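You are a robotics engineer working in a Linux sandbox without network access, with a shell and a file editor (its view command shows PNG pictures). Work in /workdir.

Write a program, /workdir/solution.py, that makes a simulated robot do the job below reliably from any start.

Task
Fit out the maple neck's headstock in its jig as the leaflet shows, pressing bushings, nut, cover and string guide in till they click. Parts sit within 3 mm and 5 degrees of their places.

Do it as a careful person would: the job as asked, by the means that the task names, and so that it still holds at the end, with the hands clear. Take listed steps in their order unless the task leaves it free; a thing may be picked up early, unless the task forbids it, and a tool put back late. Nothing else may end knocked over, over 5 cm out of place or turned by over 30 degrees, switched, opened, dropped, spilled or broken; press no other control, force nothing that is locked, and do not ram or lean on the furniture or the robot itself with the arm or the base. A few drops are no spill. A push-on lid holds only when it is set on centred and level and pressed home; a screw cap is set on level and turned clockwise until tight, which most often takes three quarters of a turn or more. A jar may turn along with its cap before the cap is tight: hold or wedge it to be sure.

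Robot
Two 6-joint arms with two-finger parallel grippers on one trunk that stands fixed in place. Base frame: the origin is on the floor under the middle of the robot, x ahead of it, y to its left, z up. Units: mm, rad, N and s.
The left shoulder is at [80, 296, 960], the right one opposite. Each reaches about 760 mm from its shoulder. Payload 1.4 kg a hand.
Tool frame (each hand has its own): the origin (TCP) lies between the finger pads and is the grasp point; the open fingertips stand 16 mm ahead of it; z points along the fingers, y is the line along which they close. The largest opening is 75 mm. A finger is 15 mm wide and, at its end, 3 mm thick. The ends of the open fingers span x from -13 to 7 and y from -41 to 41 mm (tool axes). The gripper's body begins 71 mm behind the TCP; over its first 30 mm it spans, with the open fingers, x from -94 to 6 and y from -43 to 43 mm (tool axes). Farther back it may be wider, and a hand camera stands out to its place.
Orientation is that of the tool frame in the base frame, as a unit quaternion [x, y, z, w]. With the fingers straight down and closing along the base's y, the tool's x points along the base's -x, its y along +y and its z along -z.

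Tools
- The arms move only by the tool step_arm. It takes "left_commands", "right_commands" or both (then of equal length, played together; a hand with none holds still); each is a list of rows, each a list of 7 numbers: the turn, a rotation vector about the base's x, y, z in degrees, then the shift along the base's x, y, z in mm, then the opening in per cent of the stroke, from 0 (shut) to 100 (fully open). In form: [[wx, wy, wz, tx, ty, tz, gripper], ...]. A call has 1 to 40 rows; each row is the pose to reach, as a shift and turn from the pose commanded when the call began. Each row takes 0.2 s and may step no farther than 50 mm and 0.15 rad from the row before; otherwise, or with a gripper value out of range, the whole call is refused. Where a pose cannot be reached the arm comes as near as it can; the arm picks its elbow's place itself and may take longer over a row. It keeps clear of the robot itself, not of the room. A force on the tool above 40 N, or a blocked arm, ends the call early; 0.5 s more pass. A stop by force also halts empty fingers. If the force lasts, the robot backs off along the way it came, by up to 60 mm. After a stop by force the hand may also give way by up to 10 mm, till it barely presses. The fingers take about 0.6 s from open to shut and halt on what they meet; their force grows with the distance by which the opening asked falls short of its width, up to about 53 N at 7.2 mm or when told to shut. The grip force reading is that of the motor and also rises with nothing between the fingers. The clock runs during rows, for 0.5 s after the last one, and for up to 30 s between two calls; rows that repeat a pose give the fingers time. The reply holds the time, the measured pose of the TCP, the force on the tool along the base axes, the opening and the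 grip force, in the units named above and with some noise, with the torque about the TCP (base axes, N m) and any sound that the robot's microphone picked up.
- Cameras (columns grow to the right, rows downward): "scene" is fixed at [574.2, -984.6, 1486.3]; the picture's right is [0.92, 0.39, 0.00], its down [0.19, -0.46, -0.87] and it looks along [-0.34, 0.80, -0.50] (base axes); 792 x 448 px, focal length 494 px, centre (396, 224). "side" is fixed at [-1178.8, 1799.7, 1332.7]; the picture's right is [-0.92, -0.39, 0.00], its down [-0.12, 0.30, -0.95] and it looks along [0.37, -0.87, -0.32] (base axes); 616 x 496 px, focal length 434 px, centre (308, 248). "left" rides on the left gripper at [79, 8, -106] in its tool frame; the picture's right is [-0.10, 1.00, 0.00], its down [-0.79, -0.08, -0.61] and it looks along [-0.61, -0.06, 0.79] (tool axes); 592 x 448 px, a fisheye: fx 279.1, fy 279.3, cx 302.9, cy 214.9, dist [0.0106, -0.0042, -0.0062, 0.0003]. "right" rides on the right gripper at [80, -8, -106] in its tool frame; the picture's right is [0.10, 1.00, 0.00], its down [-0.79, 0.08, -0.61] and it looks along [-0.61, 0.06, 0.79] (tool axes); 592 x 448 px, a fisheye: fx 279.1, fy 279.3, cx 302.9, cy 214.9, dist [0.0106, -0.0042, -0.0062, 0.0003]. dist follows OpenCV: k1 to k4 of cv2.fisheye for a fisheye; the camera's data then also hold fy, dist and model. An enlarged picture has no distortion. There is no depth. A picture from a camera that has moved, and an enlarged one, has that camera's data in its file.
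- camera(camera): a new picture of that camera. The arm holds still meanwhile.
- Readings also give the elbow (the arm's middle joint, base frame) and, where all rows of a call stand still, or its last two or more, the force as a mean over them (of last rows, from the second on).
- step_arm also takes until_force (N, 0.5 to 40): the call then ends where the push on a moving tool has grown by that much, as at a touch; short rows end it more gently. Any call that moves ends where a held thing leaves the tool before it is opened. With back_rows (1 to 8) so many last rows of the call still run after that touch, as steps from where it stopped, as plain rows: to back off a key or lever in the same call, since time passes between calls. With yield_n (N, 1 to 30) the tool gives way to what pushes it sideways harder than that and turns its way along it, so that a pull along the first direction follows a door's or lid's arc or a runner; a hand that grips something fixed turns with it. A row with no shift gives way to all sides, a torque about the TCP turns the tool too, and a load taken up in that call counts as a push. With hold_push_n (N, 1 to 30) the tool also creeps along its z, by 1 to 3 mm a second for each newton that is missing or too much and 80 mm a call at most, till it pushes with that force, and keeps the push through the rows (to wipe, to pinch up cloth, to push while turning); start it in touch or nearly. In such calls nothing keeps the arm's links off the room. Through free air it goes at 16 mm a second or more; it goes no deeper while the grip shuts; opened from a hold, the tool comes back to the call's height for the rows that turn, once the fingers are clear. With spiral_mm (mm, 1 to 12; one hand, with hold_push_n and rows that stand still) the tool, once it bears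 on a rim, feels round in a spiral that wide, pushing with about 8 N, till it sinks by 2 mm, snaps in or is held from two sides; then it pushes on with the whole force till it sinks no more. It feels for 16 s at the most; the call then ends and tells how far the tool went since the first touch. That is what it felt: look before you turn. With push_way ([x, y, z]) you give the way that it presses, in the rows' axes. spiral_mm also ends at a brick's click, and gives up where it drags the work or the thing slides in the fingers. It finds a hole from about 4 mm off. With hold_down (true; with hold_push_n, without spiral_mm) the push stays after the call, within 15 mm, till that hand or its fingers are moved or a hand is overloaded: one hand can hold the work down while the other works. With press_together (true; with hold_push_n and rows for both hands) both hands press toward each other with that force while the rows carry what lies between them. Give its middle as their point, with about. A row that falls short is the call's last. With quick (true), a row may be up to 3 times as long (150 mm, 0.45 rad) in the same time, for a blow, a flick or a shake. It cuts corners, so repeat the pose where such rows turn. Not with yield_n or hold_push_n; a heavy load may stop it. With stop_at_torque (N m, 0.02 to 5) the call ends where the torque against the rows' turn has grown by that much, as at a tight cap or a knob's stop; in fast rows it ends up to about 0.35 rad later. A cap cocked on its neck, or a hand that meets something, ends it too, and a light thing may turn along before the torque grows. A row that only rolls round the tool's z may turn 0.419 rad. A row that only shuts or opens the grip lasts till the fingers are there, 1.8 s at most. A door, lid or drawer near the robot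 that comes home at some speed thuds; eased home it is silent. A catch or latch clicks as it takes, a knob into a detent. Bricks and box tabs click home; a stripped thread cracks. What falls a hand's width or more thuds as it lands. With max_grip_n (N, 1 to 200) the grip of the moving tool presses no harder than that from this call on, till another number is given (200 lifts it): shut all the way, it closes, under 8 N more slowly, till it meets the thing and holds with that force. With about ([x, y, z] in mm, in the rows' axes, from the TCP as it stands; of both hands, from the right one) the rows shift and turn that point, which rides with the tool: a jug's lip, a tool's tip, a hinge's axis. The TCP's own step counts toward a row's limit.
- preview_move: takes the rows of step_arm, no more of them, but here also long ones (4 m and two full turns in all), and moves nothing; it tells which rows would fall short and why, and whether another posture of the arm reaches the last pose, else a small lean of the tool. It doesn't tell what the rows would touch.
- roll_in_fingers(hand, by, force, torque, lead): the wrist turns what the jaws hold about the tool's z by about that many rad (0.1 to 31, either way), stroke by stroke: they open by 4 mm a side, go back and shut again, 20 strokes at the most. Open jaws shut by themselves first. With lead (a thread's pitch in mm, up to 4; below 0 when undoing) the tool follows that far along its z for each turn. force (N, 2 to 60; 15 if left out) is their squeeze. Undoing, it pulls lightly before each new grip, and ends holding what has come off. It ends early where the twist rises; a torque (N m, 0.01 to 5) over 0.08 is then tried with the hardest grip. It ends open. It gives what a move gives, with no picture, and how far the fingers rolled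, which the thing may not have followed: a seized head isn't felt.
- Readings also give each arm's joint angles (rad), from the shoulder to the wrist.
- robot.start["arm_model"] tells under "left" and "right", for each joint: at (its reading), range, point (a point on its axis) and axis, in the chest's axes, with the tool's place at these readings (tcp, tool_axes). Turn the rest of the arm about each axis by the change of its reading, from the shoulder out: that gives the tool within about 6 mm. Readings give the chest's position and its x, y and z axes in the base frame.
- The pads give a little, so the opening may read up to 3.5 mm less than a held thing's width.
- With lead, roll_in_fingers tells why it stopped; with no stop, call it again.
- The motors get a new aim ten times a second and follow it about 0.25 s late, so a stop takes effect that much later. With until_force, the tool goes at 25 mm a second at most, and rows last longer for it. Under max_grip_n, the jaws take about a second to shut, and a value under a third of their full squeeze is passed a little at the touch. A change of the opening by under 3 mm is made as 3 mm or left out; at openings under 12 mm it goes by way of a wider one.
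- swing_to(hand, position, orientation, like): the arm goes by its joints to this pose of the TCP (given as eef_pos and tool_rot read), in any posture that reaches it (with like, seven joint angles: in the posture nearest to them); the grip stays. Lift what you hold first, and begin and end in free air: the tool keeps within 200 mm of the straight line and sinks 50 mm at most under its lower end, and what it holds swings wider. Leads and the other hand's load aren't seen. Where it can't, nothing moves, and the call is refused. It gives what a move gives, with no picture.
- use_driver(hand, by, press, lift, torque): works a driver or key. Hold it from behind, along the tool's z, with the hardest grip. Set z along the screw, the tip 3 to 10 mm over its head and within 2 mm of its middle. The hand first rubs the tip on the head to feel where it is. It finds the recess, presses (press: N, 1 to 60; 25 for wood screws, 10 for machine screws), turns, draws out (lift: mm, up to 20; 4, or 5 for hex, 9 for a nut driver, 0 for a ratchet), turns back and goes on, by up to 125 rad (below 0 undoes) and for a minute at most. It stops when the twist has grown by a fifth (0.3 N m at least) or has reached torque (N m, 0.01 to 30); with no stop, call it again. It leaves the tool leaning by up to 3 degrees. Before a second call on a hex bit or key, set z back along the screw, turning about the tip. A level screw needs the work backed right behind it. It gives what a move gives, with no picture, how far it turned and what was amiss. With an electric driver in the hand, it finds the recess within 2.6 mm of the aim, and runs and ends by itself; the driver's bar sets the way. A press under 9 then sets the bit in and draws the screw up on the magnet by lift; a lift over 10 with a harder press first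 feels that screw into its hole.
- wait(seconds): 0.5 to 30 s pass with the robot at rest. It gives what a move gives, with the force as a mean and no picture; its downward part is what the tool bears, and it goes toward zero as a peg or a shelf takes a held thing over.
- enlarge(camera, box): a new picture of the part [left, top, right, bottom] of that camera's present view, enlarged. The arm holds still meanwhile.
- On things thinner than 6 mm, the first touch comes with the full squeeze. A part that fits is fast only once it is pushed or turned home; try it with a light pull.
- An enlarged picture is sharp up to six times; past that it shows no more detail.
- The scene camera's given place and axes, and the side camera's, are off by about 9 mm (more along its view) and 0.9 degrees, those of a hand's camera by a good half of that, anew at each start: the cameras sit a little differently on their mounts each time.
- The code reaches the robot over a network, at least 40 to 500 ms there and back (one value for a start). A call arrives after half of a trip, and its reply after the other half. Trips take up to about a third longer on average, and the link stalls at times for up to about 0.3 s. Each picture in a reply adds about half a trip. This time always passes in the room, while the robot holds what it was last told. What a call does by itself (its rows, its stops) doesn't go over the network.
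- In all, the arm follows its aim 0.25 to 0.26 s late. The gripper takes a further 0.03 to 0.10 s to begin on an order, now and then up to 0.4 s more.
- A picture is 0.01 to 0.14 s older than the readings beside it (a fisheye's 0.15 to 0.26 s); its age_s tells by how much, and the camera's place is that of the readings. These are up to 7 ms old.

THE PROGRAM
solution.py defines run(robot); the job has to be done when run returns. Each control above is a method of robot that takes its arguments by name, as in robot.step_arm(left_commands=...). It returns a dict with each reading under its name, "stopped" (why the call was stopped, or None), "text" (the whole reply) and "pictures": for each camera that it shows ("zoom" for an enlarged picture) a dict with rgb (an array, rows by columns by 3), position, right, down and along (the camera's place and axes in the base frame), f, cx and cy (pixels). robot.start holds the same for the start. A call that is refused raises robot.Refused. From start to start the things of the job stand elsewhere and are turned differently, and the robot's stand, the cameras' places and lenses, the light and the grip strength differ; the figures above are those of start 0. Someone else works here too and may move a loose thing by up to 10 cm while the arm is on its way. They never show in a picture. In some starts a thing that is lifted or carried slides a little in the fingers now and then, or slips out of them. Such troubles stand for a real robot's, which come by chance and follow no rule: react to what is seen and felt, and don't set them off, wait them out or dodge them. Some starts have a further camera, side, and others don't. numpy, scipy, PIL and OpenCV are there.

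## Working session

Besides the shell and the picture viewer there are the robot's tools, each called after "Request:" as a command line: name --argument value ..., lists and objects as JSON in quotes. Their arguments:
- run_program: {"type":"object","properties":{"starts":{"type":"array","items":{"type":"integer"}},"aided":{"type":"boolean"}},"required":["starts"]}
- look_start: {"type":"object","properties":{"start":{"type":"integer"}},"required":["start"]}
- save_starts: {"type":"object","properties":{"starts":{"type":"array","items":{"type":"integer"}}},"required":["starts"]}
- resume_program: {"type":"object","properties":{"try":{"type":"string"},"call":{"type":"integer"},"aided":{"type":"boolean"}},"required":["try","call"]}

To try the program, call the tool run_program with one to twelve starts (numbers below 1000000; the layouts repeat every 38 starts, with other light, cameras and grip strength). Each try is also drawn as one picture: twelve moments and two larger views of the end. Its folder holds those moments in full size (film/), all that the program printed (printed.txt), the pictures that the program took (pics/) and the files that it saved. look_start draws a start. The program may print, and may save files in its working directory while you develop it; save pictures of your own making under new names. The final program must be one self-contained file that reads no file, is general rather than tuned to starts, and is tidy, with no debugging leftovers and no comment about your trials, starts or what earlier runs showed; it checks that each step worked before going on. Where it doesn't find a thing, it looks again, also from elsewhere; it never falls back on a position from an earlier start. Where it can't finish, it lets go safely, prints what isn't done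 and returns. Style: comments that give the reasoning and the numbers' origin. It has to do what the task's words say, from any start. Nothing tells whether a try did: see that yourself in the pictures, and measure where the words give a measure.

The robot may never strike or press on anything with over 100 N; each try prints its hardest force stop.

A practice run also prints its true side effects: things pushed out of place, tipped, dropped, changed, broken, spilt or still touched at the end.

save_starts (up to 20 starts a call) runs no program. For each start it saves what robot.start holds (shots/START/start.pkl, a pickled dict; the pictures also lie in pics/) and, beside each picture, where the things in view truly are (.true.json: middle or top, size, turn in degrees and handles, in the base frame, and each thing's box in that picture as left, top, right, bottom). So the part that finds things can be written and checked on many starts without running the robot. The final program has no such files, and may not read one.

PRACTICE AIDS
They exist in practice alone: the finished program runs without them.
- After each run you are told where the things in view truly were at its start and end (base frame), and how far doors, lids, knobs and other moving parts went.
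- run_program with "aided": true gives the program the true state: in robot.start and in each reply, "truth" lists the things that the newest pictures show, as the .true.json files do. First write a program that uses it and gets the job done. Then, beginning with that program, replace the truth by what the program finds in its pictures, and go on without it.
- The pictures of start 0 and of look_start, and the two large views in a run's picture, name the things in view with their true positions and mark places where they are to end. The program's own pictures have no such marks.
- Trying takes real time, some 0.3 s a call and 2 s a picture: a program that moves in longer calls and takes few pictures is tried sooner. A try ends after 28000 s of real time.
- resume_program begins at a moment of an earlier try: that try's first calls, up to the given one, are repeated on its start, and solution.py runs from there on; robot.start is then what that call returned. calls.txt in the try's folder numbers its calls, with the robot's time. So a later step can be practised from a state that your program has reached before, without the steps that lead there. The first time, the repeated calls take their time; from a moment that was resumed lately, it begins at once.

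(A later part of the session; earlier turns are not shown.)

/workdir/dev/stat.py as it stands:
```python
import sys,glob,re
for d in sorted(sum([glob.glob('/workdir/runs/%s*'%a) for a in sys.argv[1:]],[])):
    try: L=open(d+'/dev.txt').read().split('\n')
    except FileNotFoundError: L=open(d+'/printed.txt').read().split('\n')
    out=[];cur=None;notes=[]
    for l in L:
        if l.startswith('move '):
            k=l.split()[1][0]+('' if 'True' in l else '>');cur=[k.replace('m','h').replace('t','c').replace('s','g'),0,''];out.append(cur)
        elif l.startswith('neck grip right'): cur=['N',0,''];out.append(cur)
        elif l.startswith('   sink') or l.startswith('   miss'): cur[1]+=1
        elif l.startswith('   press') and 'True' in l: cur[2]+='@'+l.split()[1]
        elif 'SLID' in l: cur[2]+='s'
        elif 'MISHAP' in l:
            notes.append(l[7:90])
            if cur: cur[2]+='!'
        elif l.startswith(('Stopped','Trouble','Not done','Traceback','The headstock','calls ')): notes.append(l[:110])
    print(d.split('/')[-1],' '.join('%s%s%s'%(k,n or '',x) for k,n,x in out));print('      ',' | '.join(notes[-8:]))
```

Request:
run_program --starts '[114,115,118,121,122,125,126,129]' --aided true

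```text
start 114: the program ran to its end; ended at 2103 s after 963 calls; force stops 0; side effects: none; picture: runs/052_start114/film.png
truly, at the start (base frame, mm): fretted maple neck middle [406.0, 137.0, 753.0], turned -90.0 degrees; gold machine head middle [500.0, 94.0, 760.0], turned -75.0 degrees; gold machine head middle [508.0, 4.0, 760.0], turned -113.0 degrees; gold machine head middle [575.0, -28.0, 760.0], turned 179.0 degrees; gold machine head middle [534.0, -140.0, 760.0], turned -105.0 degrees; gold machine head middle [704.0, -242.0, 760.0], turned -175.0 degrees; gold machine head middle [530.0, -186.0, 760.0], turned 97.0 degrees; gold bushing middle [537.0, 444.0, 757.0], turned -85.0 degrees; gold bushing middle [525.0, 413.0, 757.0], turned -90.0 degrees; gold bushing middle [525.0, 376.0, 757.0], turned -90.0 degrees; gold bushing middle [535.0, 343.0, 757.0], turned -84.0 degrees; gold bushing middle [523.0, 311.0, 757.0], turned -77.0 degrees; gold bushing middle [514.0, 262.0, 757.0], turned -92.0 degrees; truss rod cover middle [525.0, 215.0, 753.0], turned -90.0 degrees; silver string guide middle [525.0, 173.0, 753.0], turned -90.0 degrees; white string nut middle [525.0, 137.0, 757.0], turned -90.0 degrees
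truly, at the end (base frame, mm): fretted maple neck middle [624.0, 103.0, 784.0], turned -90.0 degrees; gold machine head middle [659.0, -152.0, 777.0], turned -90.0 degrees; gold machine head middle [659.0, -190.0, 777.0], turned -90.0 degrees; gold machine head middle [591.0, -152.0, 777.0], turned 90.0 degrees; gold machine head middle [659.0, -114.0, 777.0], turned -90.0 degrees; gold machine head middle [591.0, -190.0, 777.0], turned 90.0 degrees; gold machine head middle [591.0, -114.0, 777.0], turned 90.0 degrees; gold bushing middle [604.0, -152.0, 783.0], turned -127.0 degrees; gold bushing middle [646.0, -114.0, 783.0], turned -116.0 degrees; gold bushing middle [646.0, -190.0, 783.0], turned 165.0 degrees; gold bushing middle [604.0, -114.0, 783.0], turned -162.0 degrees; gold bushing middle [604.0, -190.0, 783.0], turned -90.0 degrees; gold bushing middle [646.0, -152.0, 783.0], turned -168.0 degrees; truss rod cover middle [625.0, -76.0, 783.0], turned -90.0 degrees; silver string guide middle [625.0, -133.0, 786.0], turned -106.0 degrees; white string nut middle [625.0, -37.0, 797.0], turned 90.0 degrees
The headstock is fitted out.
calls 963 pics 218 real 1303 s cpu 185 s

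start 115: the program ran to its end; ended at 3669 s after 1569 calls; force stops 0; side effects: none; picture: runs/052_start115/film.png
truly, at the start (base frame, mm): fretted maple neck middle [375.0, -33.0, 753.0], turned -88.0 degrees; gold machine head middle [459.0, -73.0, 760.0], turned 143.0 degrees; gold machine head middle [493.0, -153.0, 760.0], turned -99.0 degrees; gold machine head middle [466.0, -207.0, 760.0], turned -97.0 degrees; gold machine head middle [499.0, -258.0, 760.0], turned -122.0 degrees; gold machine head middle [639.0, -431.0, 760.0], turned 34.0 degrees; gold machine head middle [481.0, -359.0, 760.0], turned -99.0 degrees; gold bushing middle [465.0, 310.0, 757.0], turned -96.0 degrees; gold bushing middle [464.0, 259.0, 757.0], turned -92.0 degrees; gold bushing middle [483.0, 220.0, 757.0], turned 16.0 degrees; gold bushing middle [475.0, 189.0, 757.0], turned -90.0 degrees; gold bushing middle [463.0, 145.0, 757.0], turned -84.0 degrees; gold bushing middle [475.0, 115.0, 757.0], turned -90.0 degrees; truss rod cover middle [475.0, 65.0, 753.0], turned -90.0 degrees; silver string guide middle [475.0, 23.0, 753.0], turned -90.0 degrees; white string nut middle [475.0, -13.0, 757.0], turned -90.0 degrees
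truly, at the end (base frame, mm): fretted maple neck middle [575.0, -48.0, 784.0], turned -90.0 degrees; gold machine head middle [610.0, -341.0, 777.0], turned -90.0 degrees; gold machine head middle [609.0, -303.0, 777.0], turned -90.0 degrees; gold machine head middle [542.0, -341.0, 777.0], turned 90.0 degrees; gold machine head middle [541.0, -265.0, 777.0], turned 90.0 degrees; gold machine head middle [541.0, -303.0, 777.0], turned 90.0 degrees; gold machine head middle [609.0, -265.0, 777.0], turned -90.0 degrees; gold bushing middle [555.0, -265.0, 783.0], turned -78.0 degrees; gold bushing middle [597.0, -341.0, 783.0], turned 134.0 degrees; gold bushing middle [555.0, -341.0, 783.0], turned -12.0 degrees; gold bushing middle [555.0, -303.0, 783.0], turned -74.0 degrees; gold bushing middle [597.0, -303.0, 783.0], turned -147.0 degrees; gold bushing middle [597.0, -265.0, 783.0], turned -150.0 degrees; truss rod cover middle [558.0, -78.0, 757.0], turned -91.0 degrees; silver string guide middle [475.0, 23.0, 753.0], turned -90.0 degrees; white string nut middle [575.0, -189.0, 797.0], turned -90.0 degrees
Trouble with the truss rod cover: no truss rod cover is to be found where the hands can take it.
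Trouble with the truss rod cover: no truss rod cover is to be found where the hands can take it.
Trouble with the truss rod cover: no truss rod cover is to be found where the hands can take it.
Not done: the truss rod cover, the string guide
calls 1569 pics 777 real 3128 s cpu 1177 s

start 118: the program ran to its end; ended at 1232 s after 676 calls; force stops 0; side effects: none; picture: runs/052_start118/film.png
truly, at the start (base frame, mm): fretted maple neck middle [380.0, 52.0, 753.0], turned -90.0 degrees; gold machine head middle [493.0, 11.0, 760.0], turned 142.0 degrees; gold machine head middle [469.0, -43.0, 760.0], turned -100.0 degrees; gold machine head middle [463.0, -97.0, 760.0], turned -88.0 degrees; gold machine head middle [312.0, -87.0, 760.0], turned 175.0 degrees; gold machine head middle [419.0, -328.0, 760.0], turned 145.0 degrees; gold machine head middle [474.0, -198.0, 760.0], turned 96.0 degrees; gold bushing middle [483.0, 404.0, 757.0], turned -85.0 degrees; gold bushing middle [476.0, 371.0, 757.0], turned -101.0 degrees; gold bushing middle [483.0, 320.0, 757.0], turned -92.0 degrees; gold bushing middle [475.0, 289.0, 757.0], turned -90.0 degrees; gold bushing middle [487.0, 255.0, 757.0], turned -93.0 degrees; gold bushing middle [475.0, 215.0, 757.0], turned -90.0 degrees; truss rod cover middle [475.0, 165.0, 753.0], turned -90.0 degrees; silver string guide middle [475.0, 123.0, 753.0], turned -90.0 degrees; white string nut middle [475.0, 87.0, 757.0], turned -90.0 degrees
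truly, at the end (base frame, mm): fretted maple neck middle [575.0, 52.0, 784.0], turned -90.0 degrees; gold machine head middle [541.0, -241.0, 777.0], turned 90.0 degrees; gold machine head middle [609.0, -203.0, 777.0], turned -90.0 degrees; gold machine head middle [609.0, -165.0, 777.0], turned -90.0 degrees; gold machine head middle [541.0, -165.0, 777.0], turned 90.0 degrees; gold machine head middle [609.0, -241.0, 777.0], turned -90.0 degrees; gold machine head middle [541.0, -203.0, 777.0], turned 90.0 degrees; gold bushing middle [596.0, -165.0, 783.0], turned -159.0 degrees; gold bushing middle [554.0, -203.0, 783.0], turned 154.0 degrees; gold bushing middle [554.0, -165.0, 783.0], turned -136.0 degrees; gold bushing middle [596.0, -241.0, 783.0], turned 164.0 degrees; gold bushing middle [596.0, -203.0, 783.0], turned -136.0 degrees; gold bushing middle [521.0, -139.0, 746.0], turned -17.0 degrees; truss rod cover middle [475.0, 165.0, 753.0], turned -90.0 degrees; silver string guide middle [475.0, 123.0, 753.0], turned -90.0 degrees; white string nut middle [475.0, 87.0, 757.0], turned -90.0 degrees
Trouble with the bushings: no bushing is to be found where the hands can take it.
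Trouble with the bushings: no bushing is to be found where the hands can take it.
Trouble with the bushings: no bushing is to be found where the hands can take it.
Not done: the bushings, the nut, the truss rod cover, the string guide
calls 676 pics 207 real 841 s cpu 131 s

start 121: the program ran to its end; ended at 1961 s after 925 calls; force stops 0; side effects: none; picture: runs/052_start121/film.png
truly, at the start (base frame, mm): fretted maple neck middle [356.0, -10.0, 753.0], turned -90.0 degrees; gold machine head middle [440.0, -75.0, 760.0], turned 11.0 degrees; gold machine head middle [441.0, 4.0, 760.0], turned 75.0 degrees; gold machine head middle [433.0, -139.0, 760.0], turned -82.0 degrees; gold machine head middle [464.0, -190.0, 760.0], turned 115.0 degrees; gold machine head middle [460.0, -272.0, 760.0], turned 10.0 degrees; gold machine head middle [528.0, -369.0, 760.0], turned -35.0 degrees; gold bushing middle [465.0, 355.0, 757.0], turned -84.0 degrees; gold bushing middle [469.0, 321.0, 757.0], turned -104.0 degrees; gold bushing middle [466.0, 274.0, 757.0], turned -90.0 degrees; gold bushing middle [475.0, 239.0, 757.0], turned -90.0 degrees; gold bushing middle [487.0, 208.0, 757.0], turned -89.0 degrees; gold bushing middle [481.0, 157.0, 757.0], turned -86.0 degrees; truss rod cover middle [475.0, 115.0, 753.0], turned -90.0 degrees; silver string guide middle [475.0, 73.0, 753.0], turned -90.0 degrees; white string nut middle [475.0, 37.0, 757.0], turned -90.0 degrees
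truly, at the end (base frame, mm): fretted maple neck middle [574.0, 2.0, 784.0], turned -90.0 degrees; gold machine head middle [609.0, -291.0, 777.0], turned -90.0 degrees; gold machine head middle [541.0, -253.0, 777.0], turned 90.0 degrees; gold machine head middle [609.0, -215.0, 777.0], turned -90.0 degrees; gold machine head middle [541.0, -215.0, 777.0], turned 90.0 degrees; gold machine head middle [541.0, -291.0, 777.0], turned 90.0 degrees; gold machine head middle [609.0, -253.0, 777.0], turned -90.0 degrees; gold bushing middle [595.0, -291.0, 783.0], turned 172.0 degrees; gold bushing middle [553.0, -291.0, 783.0], turned -149.0 degrees; gold bushing middle [595.0, -215.0, 783.0], turned -175.0 degrees; gold bushing middle [595.0, -253.0, 783.0], turned -165.0 degrees; gold bushing middle [553.0, -215.0, 783.0], turned -162.0 degrees; gold bushing middle [553.0, -253.0, 783.0], turned -118.0 degrees; truss rod cover middle [574.0, -177.0, 783.0], turned 90.0 degrees; silver string guide middle [574.0, -234.0, 786.0], turned -136.0 degrees; white string nut middle [574.0, -138.0, 797.0], turned 90.0 degrees
The headstock is fitted out.
calls 925 pics 217 real 1228 s cpu 163 s

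start 122: the program ran to its end; ended at 1914 s after 986 calls; force stops 0; side effects: none; picture: runs/052_start122/film.png
truly, at the start (base frame, mm): fretted maple neck middle [273.0, -46.0, 753.0], turned -90.0 degrees; gold machine head middle [366.0, -180.0, 760.0], turned -64.0 degrees; gold machine head middle [350.0, -118.0, 760.0], turned -170.0 degrees; gold machine head middle [296.0, -419.0, 760.0], turned 89.0 degrees; gold machine head middle [363.0, -255.0, 760.0], turned -81.0 degrees; gold machine head middle [373.0, -324.0, 760.0], turned -87.0 degrees; gold machine head middle [515.0, -427.0, 760.0], turned 115.0 degrees; gold bushing middle [385.0, 303.0, 757.0], turned -98.0 degrees; gold bushing middle [364.0, 261.0, 757.0], turned -93.0 degrees; gold bushing middle [375.0, 226.0, 757.0], turned -90.0 degrees; gold bushing middle [363.0, 193.0, 757.0], turned -85.0 degrees; gold bushing middle [383.0, 149.0, 757.0], turned -78.0 degrees; gold bushing middle [375.0, 115.0, 757.0], turned -90.0 degrees; truss rod cover middle [375.0, 65.0, 753.0], turned -90.0 degrees; silver string guide middle [375.0, 23.0, 753.0], turned -90.0 degrees; white string nut middle [375.0, -13.0, 757.0], turned -90.0 degrees
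truly, at the end (base frame, mm): fretted maple neck middle [475.0, -48.0, 784.0], turned -90.0 degrees; gold machine head middle [509.0, -303.0, 777.0], turned -90.0 degrees; gold machine head middle [509.0, -341.0, 777.0], turned -90.0 degrees; gold machine head middle [441.0, -265.0, 777.0], turned 90.0 degrees; gold machine head middle [441.0, -341.0, 777.0], turned 90.0 degrees; gold machine head middle [509.0, -265.0, 777.0], turned -90.0 degrees; gold machine head middle [441.0, -303.0, 777.0], turned 90.0 degrees; gold bushing middle [454.0, -265.0, 783.0], turned 121.0 degrees; gold bushing middle [454.0, -341.0, 783.0], turned 169.0 degrees; gold bushing middle [454.0, -303.0, 783.0], turned 151.0 degrees; gold bushing middle [496.0, -341.0, 783.0], turned -113.0 degrees; gold bushing middle [496.0, -303.0, 783.0], turned -93.0 degrees; gold bushing middle [496.0, -265.0, 783.0], turned -149.0 degrees; truss rod cover middle [475.0, -227.0, 783.0], turned 91.0 degrees; silver string guide middle [475.0, -284.0, 786.0], turned -110.0 degrees; white string nut middle [475.0, -188.0, 797.0], turned 90.0 degrees
The headstock is fitted out.
calls 986 pics 273 real 1306 s cpu 259 s

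start 125: the program ran to its end; ended at 3707 s after 2003 calls; force stops 0; side effects: none; picture: runs/052_start125/film.png
truly, at the start (base frame, mm): fretted maple neck middle [317.0, -125.0, 753.0], turned -92.0 degrees; gold machine head middle [441.0, -124.0, 760.0], turned -30.0 degrees; gold machine head middle [395.0, -211.0, 760.0], turned -9.0 degrees; gold machine head middle [449.0, -223.0, 760.0], turned -113.0 degrees; gold machine head middle [430.0, -288.0, 760.0], turned -102.0 degrees; gold machine head middle [421.0, -505.0, 760.0], turned -119.0 degrees; gold machine head middle [409.0, -346.0, 760.0], turned -157.0 degrees; gold bushing middle [434.0, 245.0, 757.0], turned -94.0 degrees; gold bushing middle [425.0, 213.0, 757.0], turned -90.0 degrees; gold bushing middle [425.0, 176.0, 757.0], turned -90.0 degrees; gold bushing middle [425.0, 139.0, 757.0], turned -90.0 degrees; gold bushing middle [419.0, 107.0, 757.0], turned -98.0 degrees; gold bushing middle [432.0, 68.0, 757.0], turned -88.0 degrees; truss rod cover middle [425.0, 15.0, 753.0], turned -90.0 degrees; silver string guide middle [425.0, -27.0, 753.0], turned -90.0 degrees; white string nut middle [425.0, -66.0, 757.0], turned -92.0 degrees
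truly, at the end (base frame, mm): fretted maple neck middle [526.0, -99.0, 784.0], turned -90.0 degrees; gold machine head middle [491.0, -391.0, 777.0], turned 90.0 degrees; gold machine head middle [559.0, -391.0, 777.0], turned -90.0 degrees; gold machine head middle [491.0, -353.0, 777.0], turned 90.0 degrees; gold machine head middle [559.0, -353.0, 777.0], turned -90.0 degrees; gold machine head middle [559.0, -315.0, 777.0], turned -90.0 degrees; gold machine head middle [491.0, -315.0, 777.0], turned 90.0 degrees; gold bushing middle [505.0, -354.0, 783.0], turned 165.0 degrees; gold bushing middle [505.0, -316.0, 783.0], turned -45.0 degrees; gold bushing middle [505.0, -392.0, 783.0], turned 171.0 degrees; gold bushing middle [547.0, -354.0, 783.0], turned -165.0 degrees; gold bushing middle [547.0, -392.0, 783.0], turned -133.0 degrees; gold bushing middle [547.0, -316.0, 783.0], turned -132.0 degrees; truss rod cover middle [526.0, -278.0, 783.0], turned -89.0 degrees; silver string guide middle [423.0, -153.0, 744.0], turned -77.0 degrees; white string nut middle [526.0, -239.0, 797.0], turned 90.0 degrees
Trouble with the string guide: no string guide is to be found where the hands can take it.
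Trouble with the string guide: the right hand is kept from its place.
Trouble with the string guide: the right hand is kept from its place.
Not done: the string guide
calls 2003 pics 629 real 2872 s cpu 479 s

start 126: the program ran to its end; ended at 1465 s after 650 calls; force stops 0; side effects: none; picture: runs/052_start126/film.png
truly, at the start (base frame, mm): fretted maple neck middle [329.0, -32.0, 753.0], turned -90.0 degrees; gold machine head middle [441.0, -13.0, 760.0], turned 35.0 degrees; gold machine head middle [457.0, -152.0, 760.0], turned 73.0 degrees; gold machine head middle [406.0, -230.0, 760.0], turned 166.0 degrees; gold machine head middle [434.0, -373.0, 760.0], turned 18.0 degrees; gold machine head middle [414.0, -91.0, 760.0], turned -73.0 degrees; gold machine head middle [441.0, -283.0, 760.0], turned -83.0 degrees; gold bushing middle [431.0, 360.0, 757.0], turned -143.0 degrees; gold bushing middle [423.0, 323.0, 757.0], turned -93.0 degrees; gold bushing middle [424.0, 286.0, 757.0], turned -84.0 degrees; gold bushing middle [425.0, 239.0, 757.0], turned -90.0 degrees; gold bushing middle [434.0, 196.0, 757.0], turned -92.0 degrees; gold bushing middle [426.0, 155.0, 757.0], turned -90.0 degrees; truss rod cover middle [425.0, 115.0, 753.0], turned -90.0 degrees; silver string guide middle [425.0, 73.0, 753.0], turned -90.0 degrees; white string nut middle [425.0, 37.0, 757.0], turned -90.0 degrees
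truly, at the end (base frame, mm): fretted maple neck middle [525.0, 2.0, 784.0], turned -90.0 degrees; gold machine head middle [559.0, -291.0, 777.0], turned -90.0 degrees; gold machine head middle [491.0, -215.0, 777.0], turned 90.0 degrees; gold machine head middle [491.0, -291.0, 777.0], turned 90.0 degrees; gold machine head middle [491.0, -253.0, 777.0], turned 90.0 degrees; gold machine head middle [559.0, -214.0, 777.0], turned -90.0 degrees; gold machine head middle [559.0, -252.0, 777.0], turned -90.0 degrees; gold bushing middle [494.0, -232.0, 790.0], turned -94.0 degrees; gold bushing middle [423.0, 323.0, 757.0], turned -93.0 degrees; gold bushing middle [424.0, 286.0, 757.0], turned -84.0 degrees; gold bushing middle [547.0, -291.0, 783.0], turned -180.0 degrees; gold bushing middle [547.0, -253.0, 783.0], turned 180.0 degrees; gold bushing middle [546.0, -215.0, 783.0], turned -90.0 degrees; truss rod cover middle [425.0, 115.0, 753.0], turned -90.0 degrees; silver string guide middle [425.0, 73.0, 753.0], turned -90.0 degrees; white string nut middle [425.0, 37.0, 757.0], turned -90.0 degrees
Trouble with the bushings: the bushing is not well in the fingers.
Trouble with the bushings: the bushing does not lie still.
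Trouble with the bushings: the bushing does not lie still.
Not done: the bushings, the nut, the truss rod cover, the string guide
calls 650 pics 198 real 898 s cpu 152 s

start 129: the program ran to its end; ended at 2476 s after 1074 calls; force stops 0; side effects: none; picture: runs/052_start129/film.png
truly, at the start (base frame, mm): fretted maple neck middle [322.0, -10.0, 753.0], turned -91.0 degrees; gold machine head middle [412.0, -43.0, 760.0], turned -155.0 degrees; gold machine head middle [418.0, -111.0, 760.0], turned -89.0 degrees; gold machine head middle [493.0, -388.0, 760.0], turned 58.0 degrees; gold machine head middle [453.0, -214.0, 760.0], turned -24.0 degrees; gold machine head middle [413.0, -323.0, 760.0], turned -88.0 degrees; gold machine head middle [346.0, -393.0, 760.0], turned -123.0 degrees; gold bushing middle [425.0, 350.0, 757.0], turned -90.0 degrees; gold bushing middle [425.0, 313.0, 757.0], turned -90.0 degrees; gold bushing middle [425.0, 276.0, 757.0], turned -104.0 degrees; gold bushing middle [425.0, 239.0, 757.0], turned -90.0 degrees; gold bushing middle [420.0, 196.0, 757.0], turned -96.0 degrees; gold bushing middle [433.0, 162.0, 757.0], turned -96.0 degrees; truss rod cover middle [425.0, 115.0, 753.0], turned -90.0 degrees; silver string guide middle [425.0, 73.0, 753.0], turned -90.0 degrees; white string nut middle [425.0, 37.0, 757.0], turned -90.0 degrees
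truly, at the end (base frame, mm): fretted maple neck middle [525.0, 2.0, 784.0], turned -90.0 degrees; gold machine head middle [491.0, -291.0, 777.0], turned 90.0 degrees; gold machine head middle [559.0, -215.0, 777.0], turned -90.0 degrees; gold machine head middle [491.0, -215.0, 777.0], turned 90.0 degrees; gold machine head middle [559.0, -291.0, 777.0], turned -90.0 degrees; gold machine head middle [559.0, -253.0, 777.0], turned -90.0 degrees; gold machine head middle [491.0, -253.0, 777.0], turned 90.0 degrees; gold bushing middle [505.0, -253.0, 783.0], turned 166.0 degrees; gold bushing middle [547.0, -215.0, 783.0], turned -179.0 degrees; gold bushing middle [547.0, -253.0, 783.0], turned 106.0 degrees; gold bushing middle [547.0, -291.0, 783.0], turned -180.0 degrees; gold bushing middle [505.0, -291.0, 783.0], turned 114.0 degrees; gold bushing middle [505.0, -215.0, 783.0], turned 175.0 degrees; truss rod cover middle [526.0, -177.0, 783.0], turned 90.0 degrees; silver string guide middle [526.0, -234.0, 786.0], turned -180.0 degrees; white string nut middle [525.0, -138.0, 797.0], turned 90.0 degrees
The headstock is fitted out.
calls 1074 pics 291 real 1599 s cpu 282 s
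```

```bash
cd /workdir; for f in runs/04[4-9]*/dev.txt runs/05[01]*/dev.txt; do awk -v f=$f '/^move |^neck grip/{m=$1" "$2" "$3} /  #.*left the tool/{print f,m,$1} /MISHAP.*slipped/{print f,m,"slipped"}' $f; done; ls -d runs/04[4-9]* runs/05[01]* | wc -l; python3 dev/stat.py 052 | cut -c1-330
```

```text
runs/044_start12/dev.txt neck grip left #206
runs/044_start6/dev.txt neck grip left #211
runs/047_start4/dev.txt move bushing [485.83 #545
runs/051_start79/dev.txt neck grip left #222
runs/051_start81/dev.txt neck grip left #203
57
052_start114 h1 h1 h1 h1 h1 h>! h1 N3 b> b! b> b3@19 b> b1@25 b> b1@19 b> b1@19 b> b2@19 b> b1@19 n>! n>s n> n4@19 c>! c1@14 g! g1@14
       a move was stopped: the held thing left the tool | a move was stopped: the held thing left the tool | a move was stopped: the held thing left the tool | a move was stopped: the held thing left the tool | a move was stopped: the held thing left the tool | The headstock is fitted out. | calls 963 pics 218 real 1303 s cpu 18
052_start115 h1 h! h1 h1 h! h1 h1 h> h1 N5 b1@19 b1@25 b> b1@19 b>! b1@25 b> b2@19 b> b1@19 n!@19 c! c>!
       Trouble with the truss rod cover: no truss rod cover is to be found where the hands can take it. | Traceback (most recent call last): | Trouble with the truss rod cover: no truss rod cover is to be found where the hands can take it. | Traceback (most recent call last): | Trouble with the truss rod cover: no truss rod cove
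052_start118 h1 h1 h1 h! h1 h1 h1 N3 b> b! b1@19 b> b! b> b1@19 b> b1@19 b> b1@25 b> b1@19
       Trouble with the bushings: no bushing is to be found where the hands can take it. | Traceback (most recent call last): | Trouble with the bushings: no bushing is to be found where the hands can take it. | Traceback (most recent call last): | Trouble with the bushings: no bushing is to be found where the hands can take it.
052_start121 h1 h1 h1 h1 h1 h! h1 N3 b>! b> b> b1@19 b> b2@14 b> b1@19 b> b1@19 b> b1@19 b> b2@19 n! n> n2@14 c! c> c1@14 g! g1@14
       a move was stopped: the held thing left the tool | a move was stopped: the held thing left the tool | a move was stopped: the held thing left the tool | a move was stopped: the held thing left the tool | a move was stopped: the held thing left the tool | The headstock is fitted out. | calls 925 pics 217 real 1228 s cpu 16
052_start122 h! h1 h1 h1 h1 h1 h> h1 N1 b1@25 b1@25 b1@25 b> b1@25 b> b1@25 b> b! b1@19 n! n> n> n> n> n1@14 c! c> c> c> c> c> c> c1@19 g! g1@14
       a move was stopped: the held thing left the tool | a move was stopped: the held thing left the tool | a move was stopped: the held thing left the tool | a move was stopped: the held thing left the tool | a move was stopped: the held thing left the tool | The headstock is fitted out. | calls 986 pics 273 real 1306 s cpu 25
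052_start125 h1 h1 hs!s h1 h! h1 h1 h> h1 N3 b2@19 b1@25 b1@19 b>s b! b> b1@19 b> b2@19 b> b>! b>! b>! b> b> b1@19 n! n> n1@14 c! c> c1s@9 g! g>! g>! g>! g>! g> g>! g>! g>! g>! g>! g> g! g! g! g! g! g! g! g! g! g! g! g! g! g! g! g! g! g! g! g! g! g! g!
       the right hand is kept from its place | the right hand is kept from its place | the right hand is kept from its place | the right hand is kept from its place | Trouble with the string guide: the right hand is kept from its place. | Traceback (most recent call last): | Not done: the string guide | calls 2003 pics 629 real 
052_start126 h1 h1 h1 h! h1 h1 h1 N1 b1@14 b> b1@14 b> b1@25 b> b1! b b! b! b b b b> b> b> b> b> b> b> b> b> b> b> b> b> b> b> b> b> b> b> b> b> b> b> b> b> b> b> b>
       Trouble with the bushings: the bushing is not well in the fingers. | Traceback (most recent call last): | Trouble with the bushings: the bushing does not lie still. | Traceback (most recent call last): | Trouble with the bushings: the bushing does not lie still. | Traceback (most recent call last): | Not done: the bushing
052_start129 h! h1 h1 h1 h1 h2 h1 N2 b> b1@19 b> b! b1@19 b> b1@14 b> b3@14 b> b3@19 b> b2@19 n! n> n2@14 c! c>! c> c> c> c> c1@14 g! g> g1@9
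       a move was stopped: the held thing left the tool | a move was stopped: the held thing left the tool | a move was stopped: the held thing left the tool | a move was stopped: the held thing left the tool | the left hand is kept from its place | a move was stopped: the held thing left the tool | The headstock is fitted out. 
```

```bash
cd /workdir; echo == 125; awk '/DROP string guide/{p=1} p' runs/052_start125/dev.txt | grep -v "hint" | cut -c1-175 | head -36; echo ...;  grep -v "hint" runs/052_start125/dev.txt | tail -42 | head -12 | cut -c1-175; echo == 126; awk '/DROP bushing/{p=1} p' runs/052_start126/dev.txt | grep -v "hint" | cut -c1-175 | head -5;  awk '/MISHAP the bushing/{p=1} p' runs/052_start126/dev.txt | grep -v "hint" | cut -c1-175 | head -40; grep -v "hint" runs/052_start126/dev.txt | tail -22 | head -8 | cut -c1-175
```

```text
== 125
DROP string guide [ 470.43 -153.88  831.46]
MISHAP a move was stopped: the held thing left the tool
scan right [ 471.48 -153.52  740.  ] 10
   inspect string guide [ 474.68 -166.9   741.97   48.31   60.66  -62.85] [ 474.77 -167.73  741.96   47.05   60.02  -64.06] lean 73 0.84 0.90
move string guide [ 474.68 -166.9   741.97   48.31   60.66  -62.85] cost 11.85 right [ 417.1  -159.57  743.82  -13.62   82.23   17.9 ] False tilt 103 lean 73
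   see string guide [ 473.83 -166.56  741.95   49.63   61.41  -61.52] 0.93 167
   land 1 [-0.76 -0.33  0.88] [0. 0. 0.]
   grip [-0.53 -0.8  -0.74] 0.0
MISHAP the string guide is not well in the fingers
   see string guide [ 476.17 -166.92  741.83   33.67   68.15  -45.7 ] 0.91 191
move string guide [ 476.17 -166.92  741.83   33.67   68.15  -45.7 ] cost 11.99 right [ 422.46 -157.48  742.75  -14.43   77.62   16.75] False tilt 124 lean 74
   see string guide [ 475.39 -165.81  741.96   33.55   71.76  -47.08] 0.96 142
   land 2 [-1.05 -0.87 -0.98] [ 0.95 -0.15  0.57]
   grip [ 0.73 -1.32  0.73] 0.0
MISHAP the string guide is not well in the fingers
   see string guide [ 474.72 -166.84  743.12   27.52   77.4   -36.91] 0.55 183
scan right [ 476.45 -165.86  740.  ] 10
   inspect string guide [ 476.57 -166.12  741.94   37.63   65.69  -43.09] [ 476.73 -167.    741.91   36.66   64.32  -43.78] lean 74 0.87 0.96
move string guide [ 476.57 -166.12  741.94   37.63   65.69  -43.09] cost 12.65 right [ 420.27 -158.34  743.97  -11.76   83.31   20.35] False tilt 119 lean 74
   see string guide [ 475.66 -166.28  742.02   38.9    65.55  -41.46] 0.92 161
   land 2 [ 1.37 -0.08  0.73] [0.24 1.08 0.4 ]
   grip [-1.12  1.07  0.12] 0.0
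MISHAP the string guide is not well in the fingers
   see string guide [ 475.93 -168.17  743.08   33.06   71.85  -31.52] 0.47 189
scan right [ 475.08 -166.88  740.  ] 10
   inspect string guide [715.58 -92.71 759.     0.   179.99  -0.02] [715.18 -91.13 759.     0.   179.99  -0.02] lean 180 0.26 0.00
   inspect string guide [ 475.91 -169.93  741.9    33.08   66.59  -44.06] [ 476.05 -169.25  741.9    35.39   66.56  -41.33] lean 72 0.96 0.84
move string guide [ 475.91 -169.93  741.9    33.08   66.59  -44.06] cost 12.12 right [ 417.1  -159.58  743.64  -14.26   81.34   17.43] False tilt 102 lean 72
   see string guide [ 475.33 -168.69  742.     36.4    67.46  -40.07] 0.83 164
   land 3 [-0.25 -0.49  0.41] [0.3  0.03 0.65]
   grip [-0.39 -0.47 -0.29] 0.0
MISHAP the string guide is not well in the fingers
   see string guide [ 474.99 -170.05  743.07   29.7    74.18  -31.15] 0.62 186
move string guide [ 474.99 -170.05  743.07   29.7    74.18  -31.15] cost 11.70 left [317.94 -10.49 746.48  -4.57  93.71   8.86] False tilt 129 lean 79
   see string guide [ 473.84 -167.54  742.14   36.23   71.42  -43.  ] 0.92 142
   see string guide [ 474.72 -169.61  743.74   30.14   78.45  -29.85] 0.56 183
...
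   inspect string guide [ 420.88 -157.08  741.91  -12.05   72.28   15.54] [ 421.07 -157.77  741.98  -11.34   73.08   15.91] lean 73 0.86 0.81
move string guide [ 420.88 -157.08  741.91  -12.05   72.28   15.54] cost 2.15 right [ 533.79 -335.55  777.1     0.06   -0.1    45.8 ] True tilt 68 lean 73
   see string guide [ 420.46 -157.73  741.99  -10.48   73.6    17.46] 0.77 179
   land 14 [ 0.04  0.67 -3.99] [-3.13 -0.9  -3.5 ]
MISHAP the right hand is kept from its place
   see string guide [ 420.8  -157.37  742.07  -12.17   74.72   15.25] 0.84 179
move string guide [ 420.8  -157.37  742.07  -12.17   74.72   15.25] cost 3.35 right [ 533.79 -335.55  777.1     0.1    -0.06  -14.2 ] True tilt 65 lean 75
   see string guide [ 420.13 -158.68  741.87  -12.38   73.86   14.81] 0.82 192
   land 14 [ 0.75 -0.26 -5.74] [-3.36 -1.03 -3.5 ]
MISHAP the right hand is kept from its place
   see string guide [ 421.04 -157.88  741.84  -13.14   73.91   14.02] 0.82 176
move string guide [ 421.04 -157.88  741.84  -13.14   73.91   14.02] cost 3.78 right [ 533.79 -335.55  777.1     0.1    -0.06  -14.2 ] True tilt 65 lean 75
== 126
DROP bushing [ 494.18 -212.5   832.55]
MISHAP a move was stopped: the held thing left the tool
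   see bushing [ 496.07 -211.13  780.81    0.05    0.21 -134.36] 0.14 134
scan right [ 494.31 -213.02  740.  ] 10
   inspect bushing [ 489.44 -227.54  784.99    0.01   -0.02   -0.  ] [ 489.55 -232.06  784.99    0.02   -0.03    0.03] lean 0 0.78 0.77
MISHAP the bushing is not well in the fingers
   see bushing [ 485.21 -229.75  784.96    0.06   -0.05   -0.12] 0.75 176
move bushing [ 485.21 -229.75  784.96    0.06   -0.05   -0.12] cost 0.47 right [ 493.68 -211.64  778.81    0.17   -0.04   45.63] True tilt 10 lean 0
   see bushing [ 488.27 -227.57  784.96    0.1    -0.03   -0.13] 0.51 153
   see bushing [ 485.38 -229.6   784.96    0.07   -0.06   -0.11] 0.79 169
   land 1 [ 0.52  1.06 -0.41] [0. 0. 0.]
   grip [1.12 0.51 0.22] 8.4
MISHAP the bushing is not well in the fingers
   see bushing [ 482.89 -229.14  785.46    0.38   -8.36   -0.08] 0.76 176
move bushing [ 482.89 -229.14  785.46    0.38   -8.36   -0.08] cost 0.58 right [ 493.68 -211.64  778.81    0.02    0.23 -149.37] True tilt 10 lean 8
   see bushing [ 486.55 -232.36  786.13    2.84  -18.9     8.29] 0.61 175
move bushing [ 486.55 -232.36  786.13    2.84  -18.9     8.29] cost 1.31 right [ 493.68 -211.64  778.81    0.17    0.03    0.63] True tilt 0 lean 19
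   see bushing [ 485.02 -225.44  786.24    4.56  -20.14   17.17] 0.75 179
move bushing [ 485.02 -225.44  786.24    4.56  -20.14   17.17] cost 1.09 right [ 493.68 -211.64  778.81    0.16    0.07  -29.37] True tilt 0 lean 21
   see bushing [ 483.13 -231.31  786.09   11.41  -13.76   28.95] 0.60 176
   see bushing [ 485.45 -228.69  786.71    1.57  -28.82    6.96] 0.80 176
move bushing [ 485.45 -228.69  786.71    1.57  -28.82    6.96] cost 2.10 right [ 399.33 -129.64  739.77   -0.98    0.82   86.68] False tilt 16 lean 29
   see bushing [ 482.61 -229.68  787.21   -0.78  -37.97    6.26] 0.51 176
   see bushing [ 485.37 -229.14  786.66    0.85  -27.51    0.07] 0.77 176
move bushing [ 485.37 -229.14  786.66    0.85  -27.51    0.07] cost 1.71 right [ 400.66 -131.64  739.87    0.65    2.43  -35.31] False tilt 22 lean 28
   see bushing [ 480.67 -229.26  787.17    7.54  -34.12    2.47] 0.51 170
   see bushing [ 485.6  -229.04  786.71    3.77  -28.     -6.88] 0.79 176
move bushing [ 485.6  -229.04  786.71    3.77  -28.     -6.88] cost 2.26 right [ 400.13 -130.28  739.82   -0.66    1.65   15.14] False tilt 17 lean 28
   see bushing [ 482.15 -229.61  787.42    8.77  -38.97    3.66] 0.52 176
   see bushing [ 485.77 -228.98  786.78    5.37  -28.31  -15.95] 0.80 176
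move bushing [ 485.77 -228.98  786.78    5.37  -28.31  -15.95] cost 0.65 right [ 400.93 -129.87  739.78   -0.54    1.16    7.51] False tilt 21 lean 29
   see bushing [ 480.46 -228.88  787.21   13.39  -32.     -1.26] 0.46 167
   see bushing [ 485.98 -229.03  786.84    7.27  -29.08  -25.53] 0.81 176
Trouble with the bushings: the bushing is not well in the fingers.
Traceback (most recent call last):
  File "solution.py", line 2213, in run
    steps[0][1]()
    ~~~~~~~~~~~^^
  File "solution.py", line 2202, in <lambda>
    ('the bushings', lambda: self.fit_on_neck(BUSHINGS)),
                             ~~~~~~~~~~~~~~~~^^^^^^^^^^
  File "solution.py", line 2175, in fit_on_neck
    self.fill(kind, self.bench.neck, seats, np.mean(seats, 0)[:3, 3])
    ~~~~~~~~~^^^^^^^^^^^^^^^^^^^^^^^^^^^^^^^^^^^^^^^^^^^^^^^^^^^^^^^^
  File "solution.py", line 2149, in fill
move bushing [ 485.48 -229.16  786.96  -30.61  -16.92  120.68] cost 0.24 right [ 400.92 -129.87  739.78    1.32    1.21  149.4 ] False tilt 21 lean 29
   see bushing [ 480.36 -229.58  787.7   -45.3   -25.15  125.45] 0.49 176
   see bushing [ 485.33 -229.33  786.91  -26.86  -18.61  112.75] 0.79 176
Trouble with the bushings: the bushing does not lie still.
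Traceback (most recent call last):
  File "solution.py", line 2213, in run
    steps[0][1]()
    ~~~~~~~~~~~^^
```

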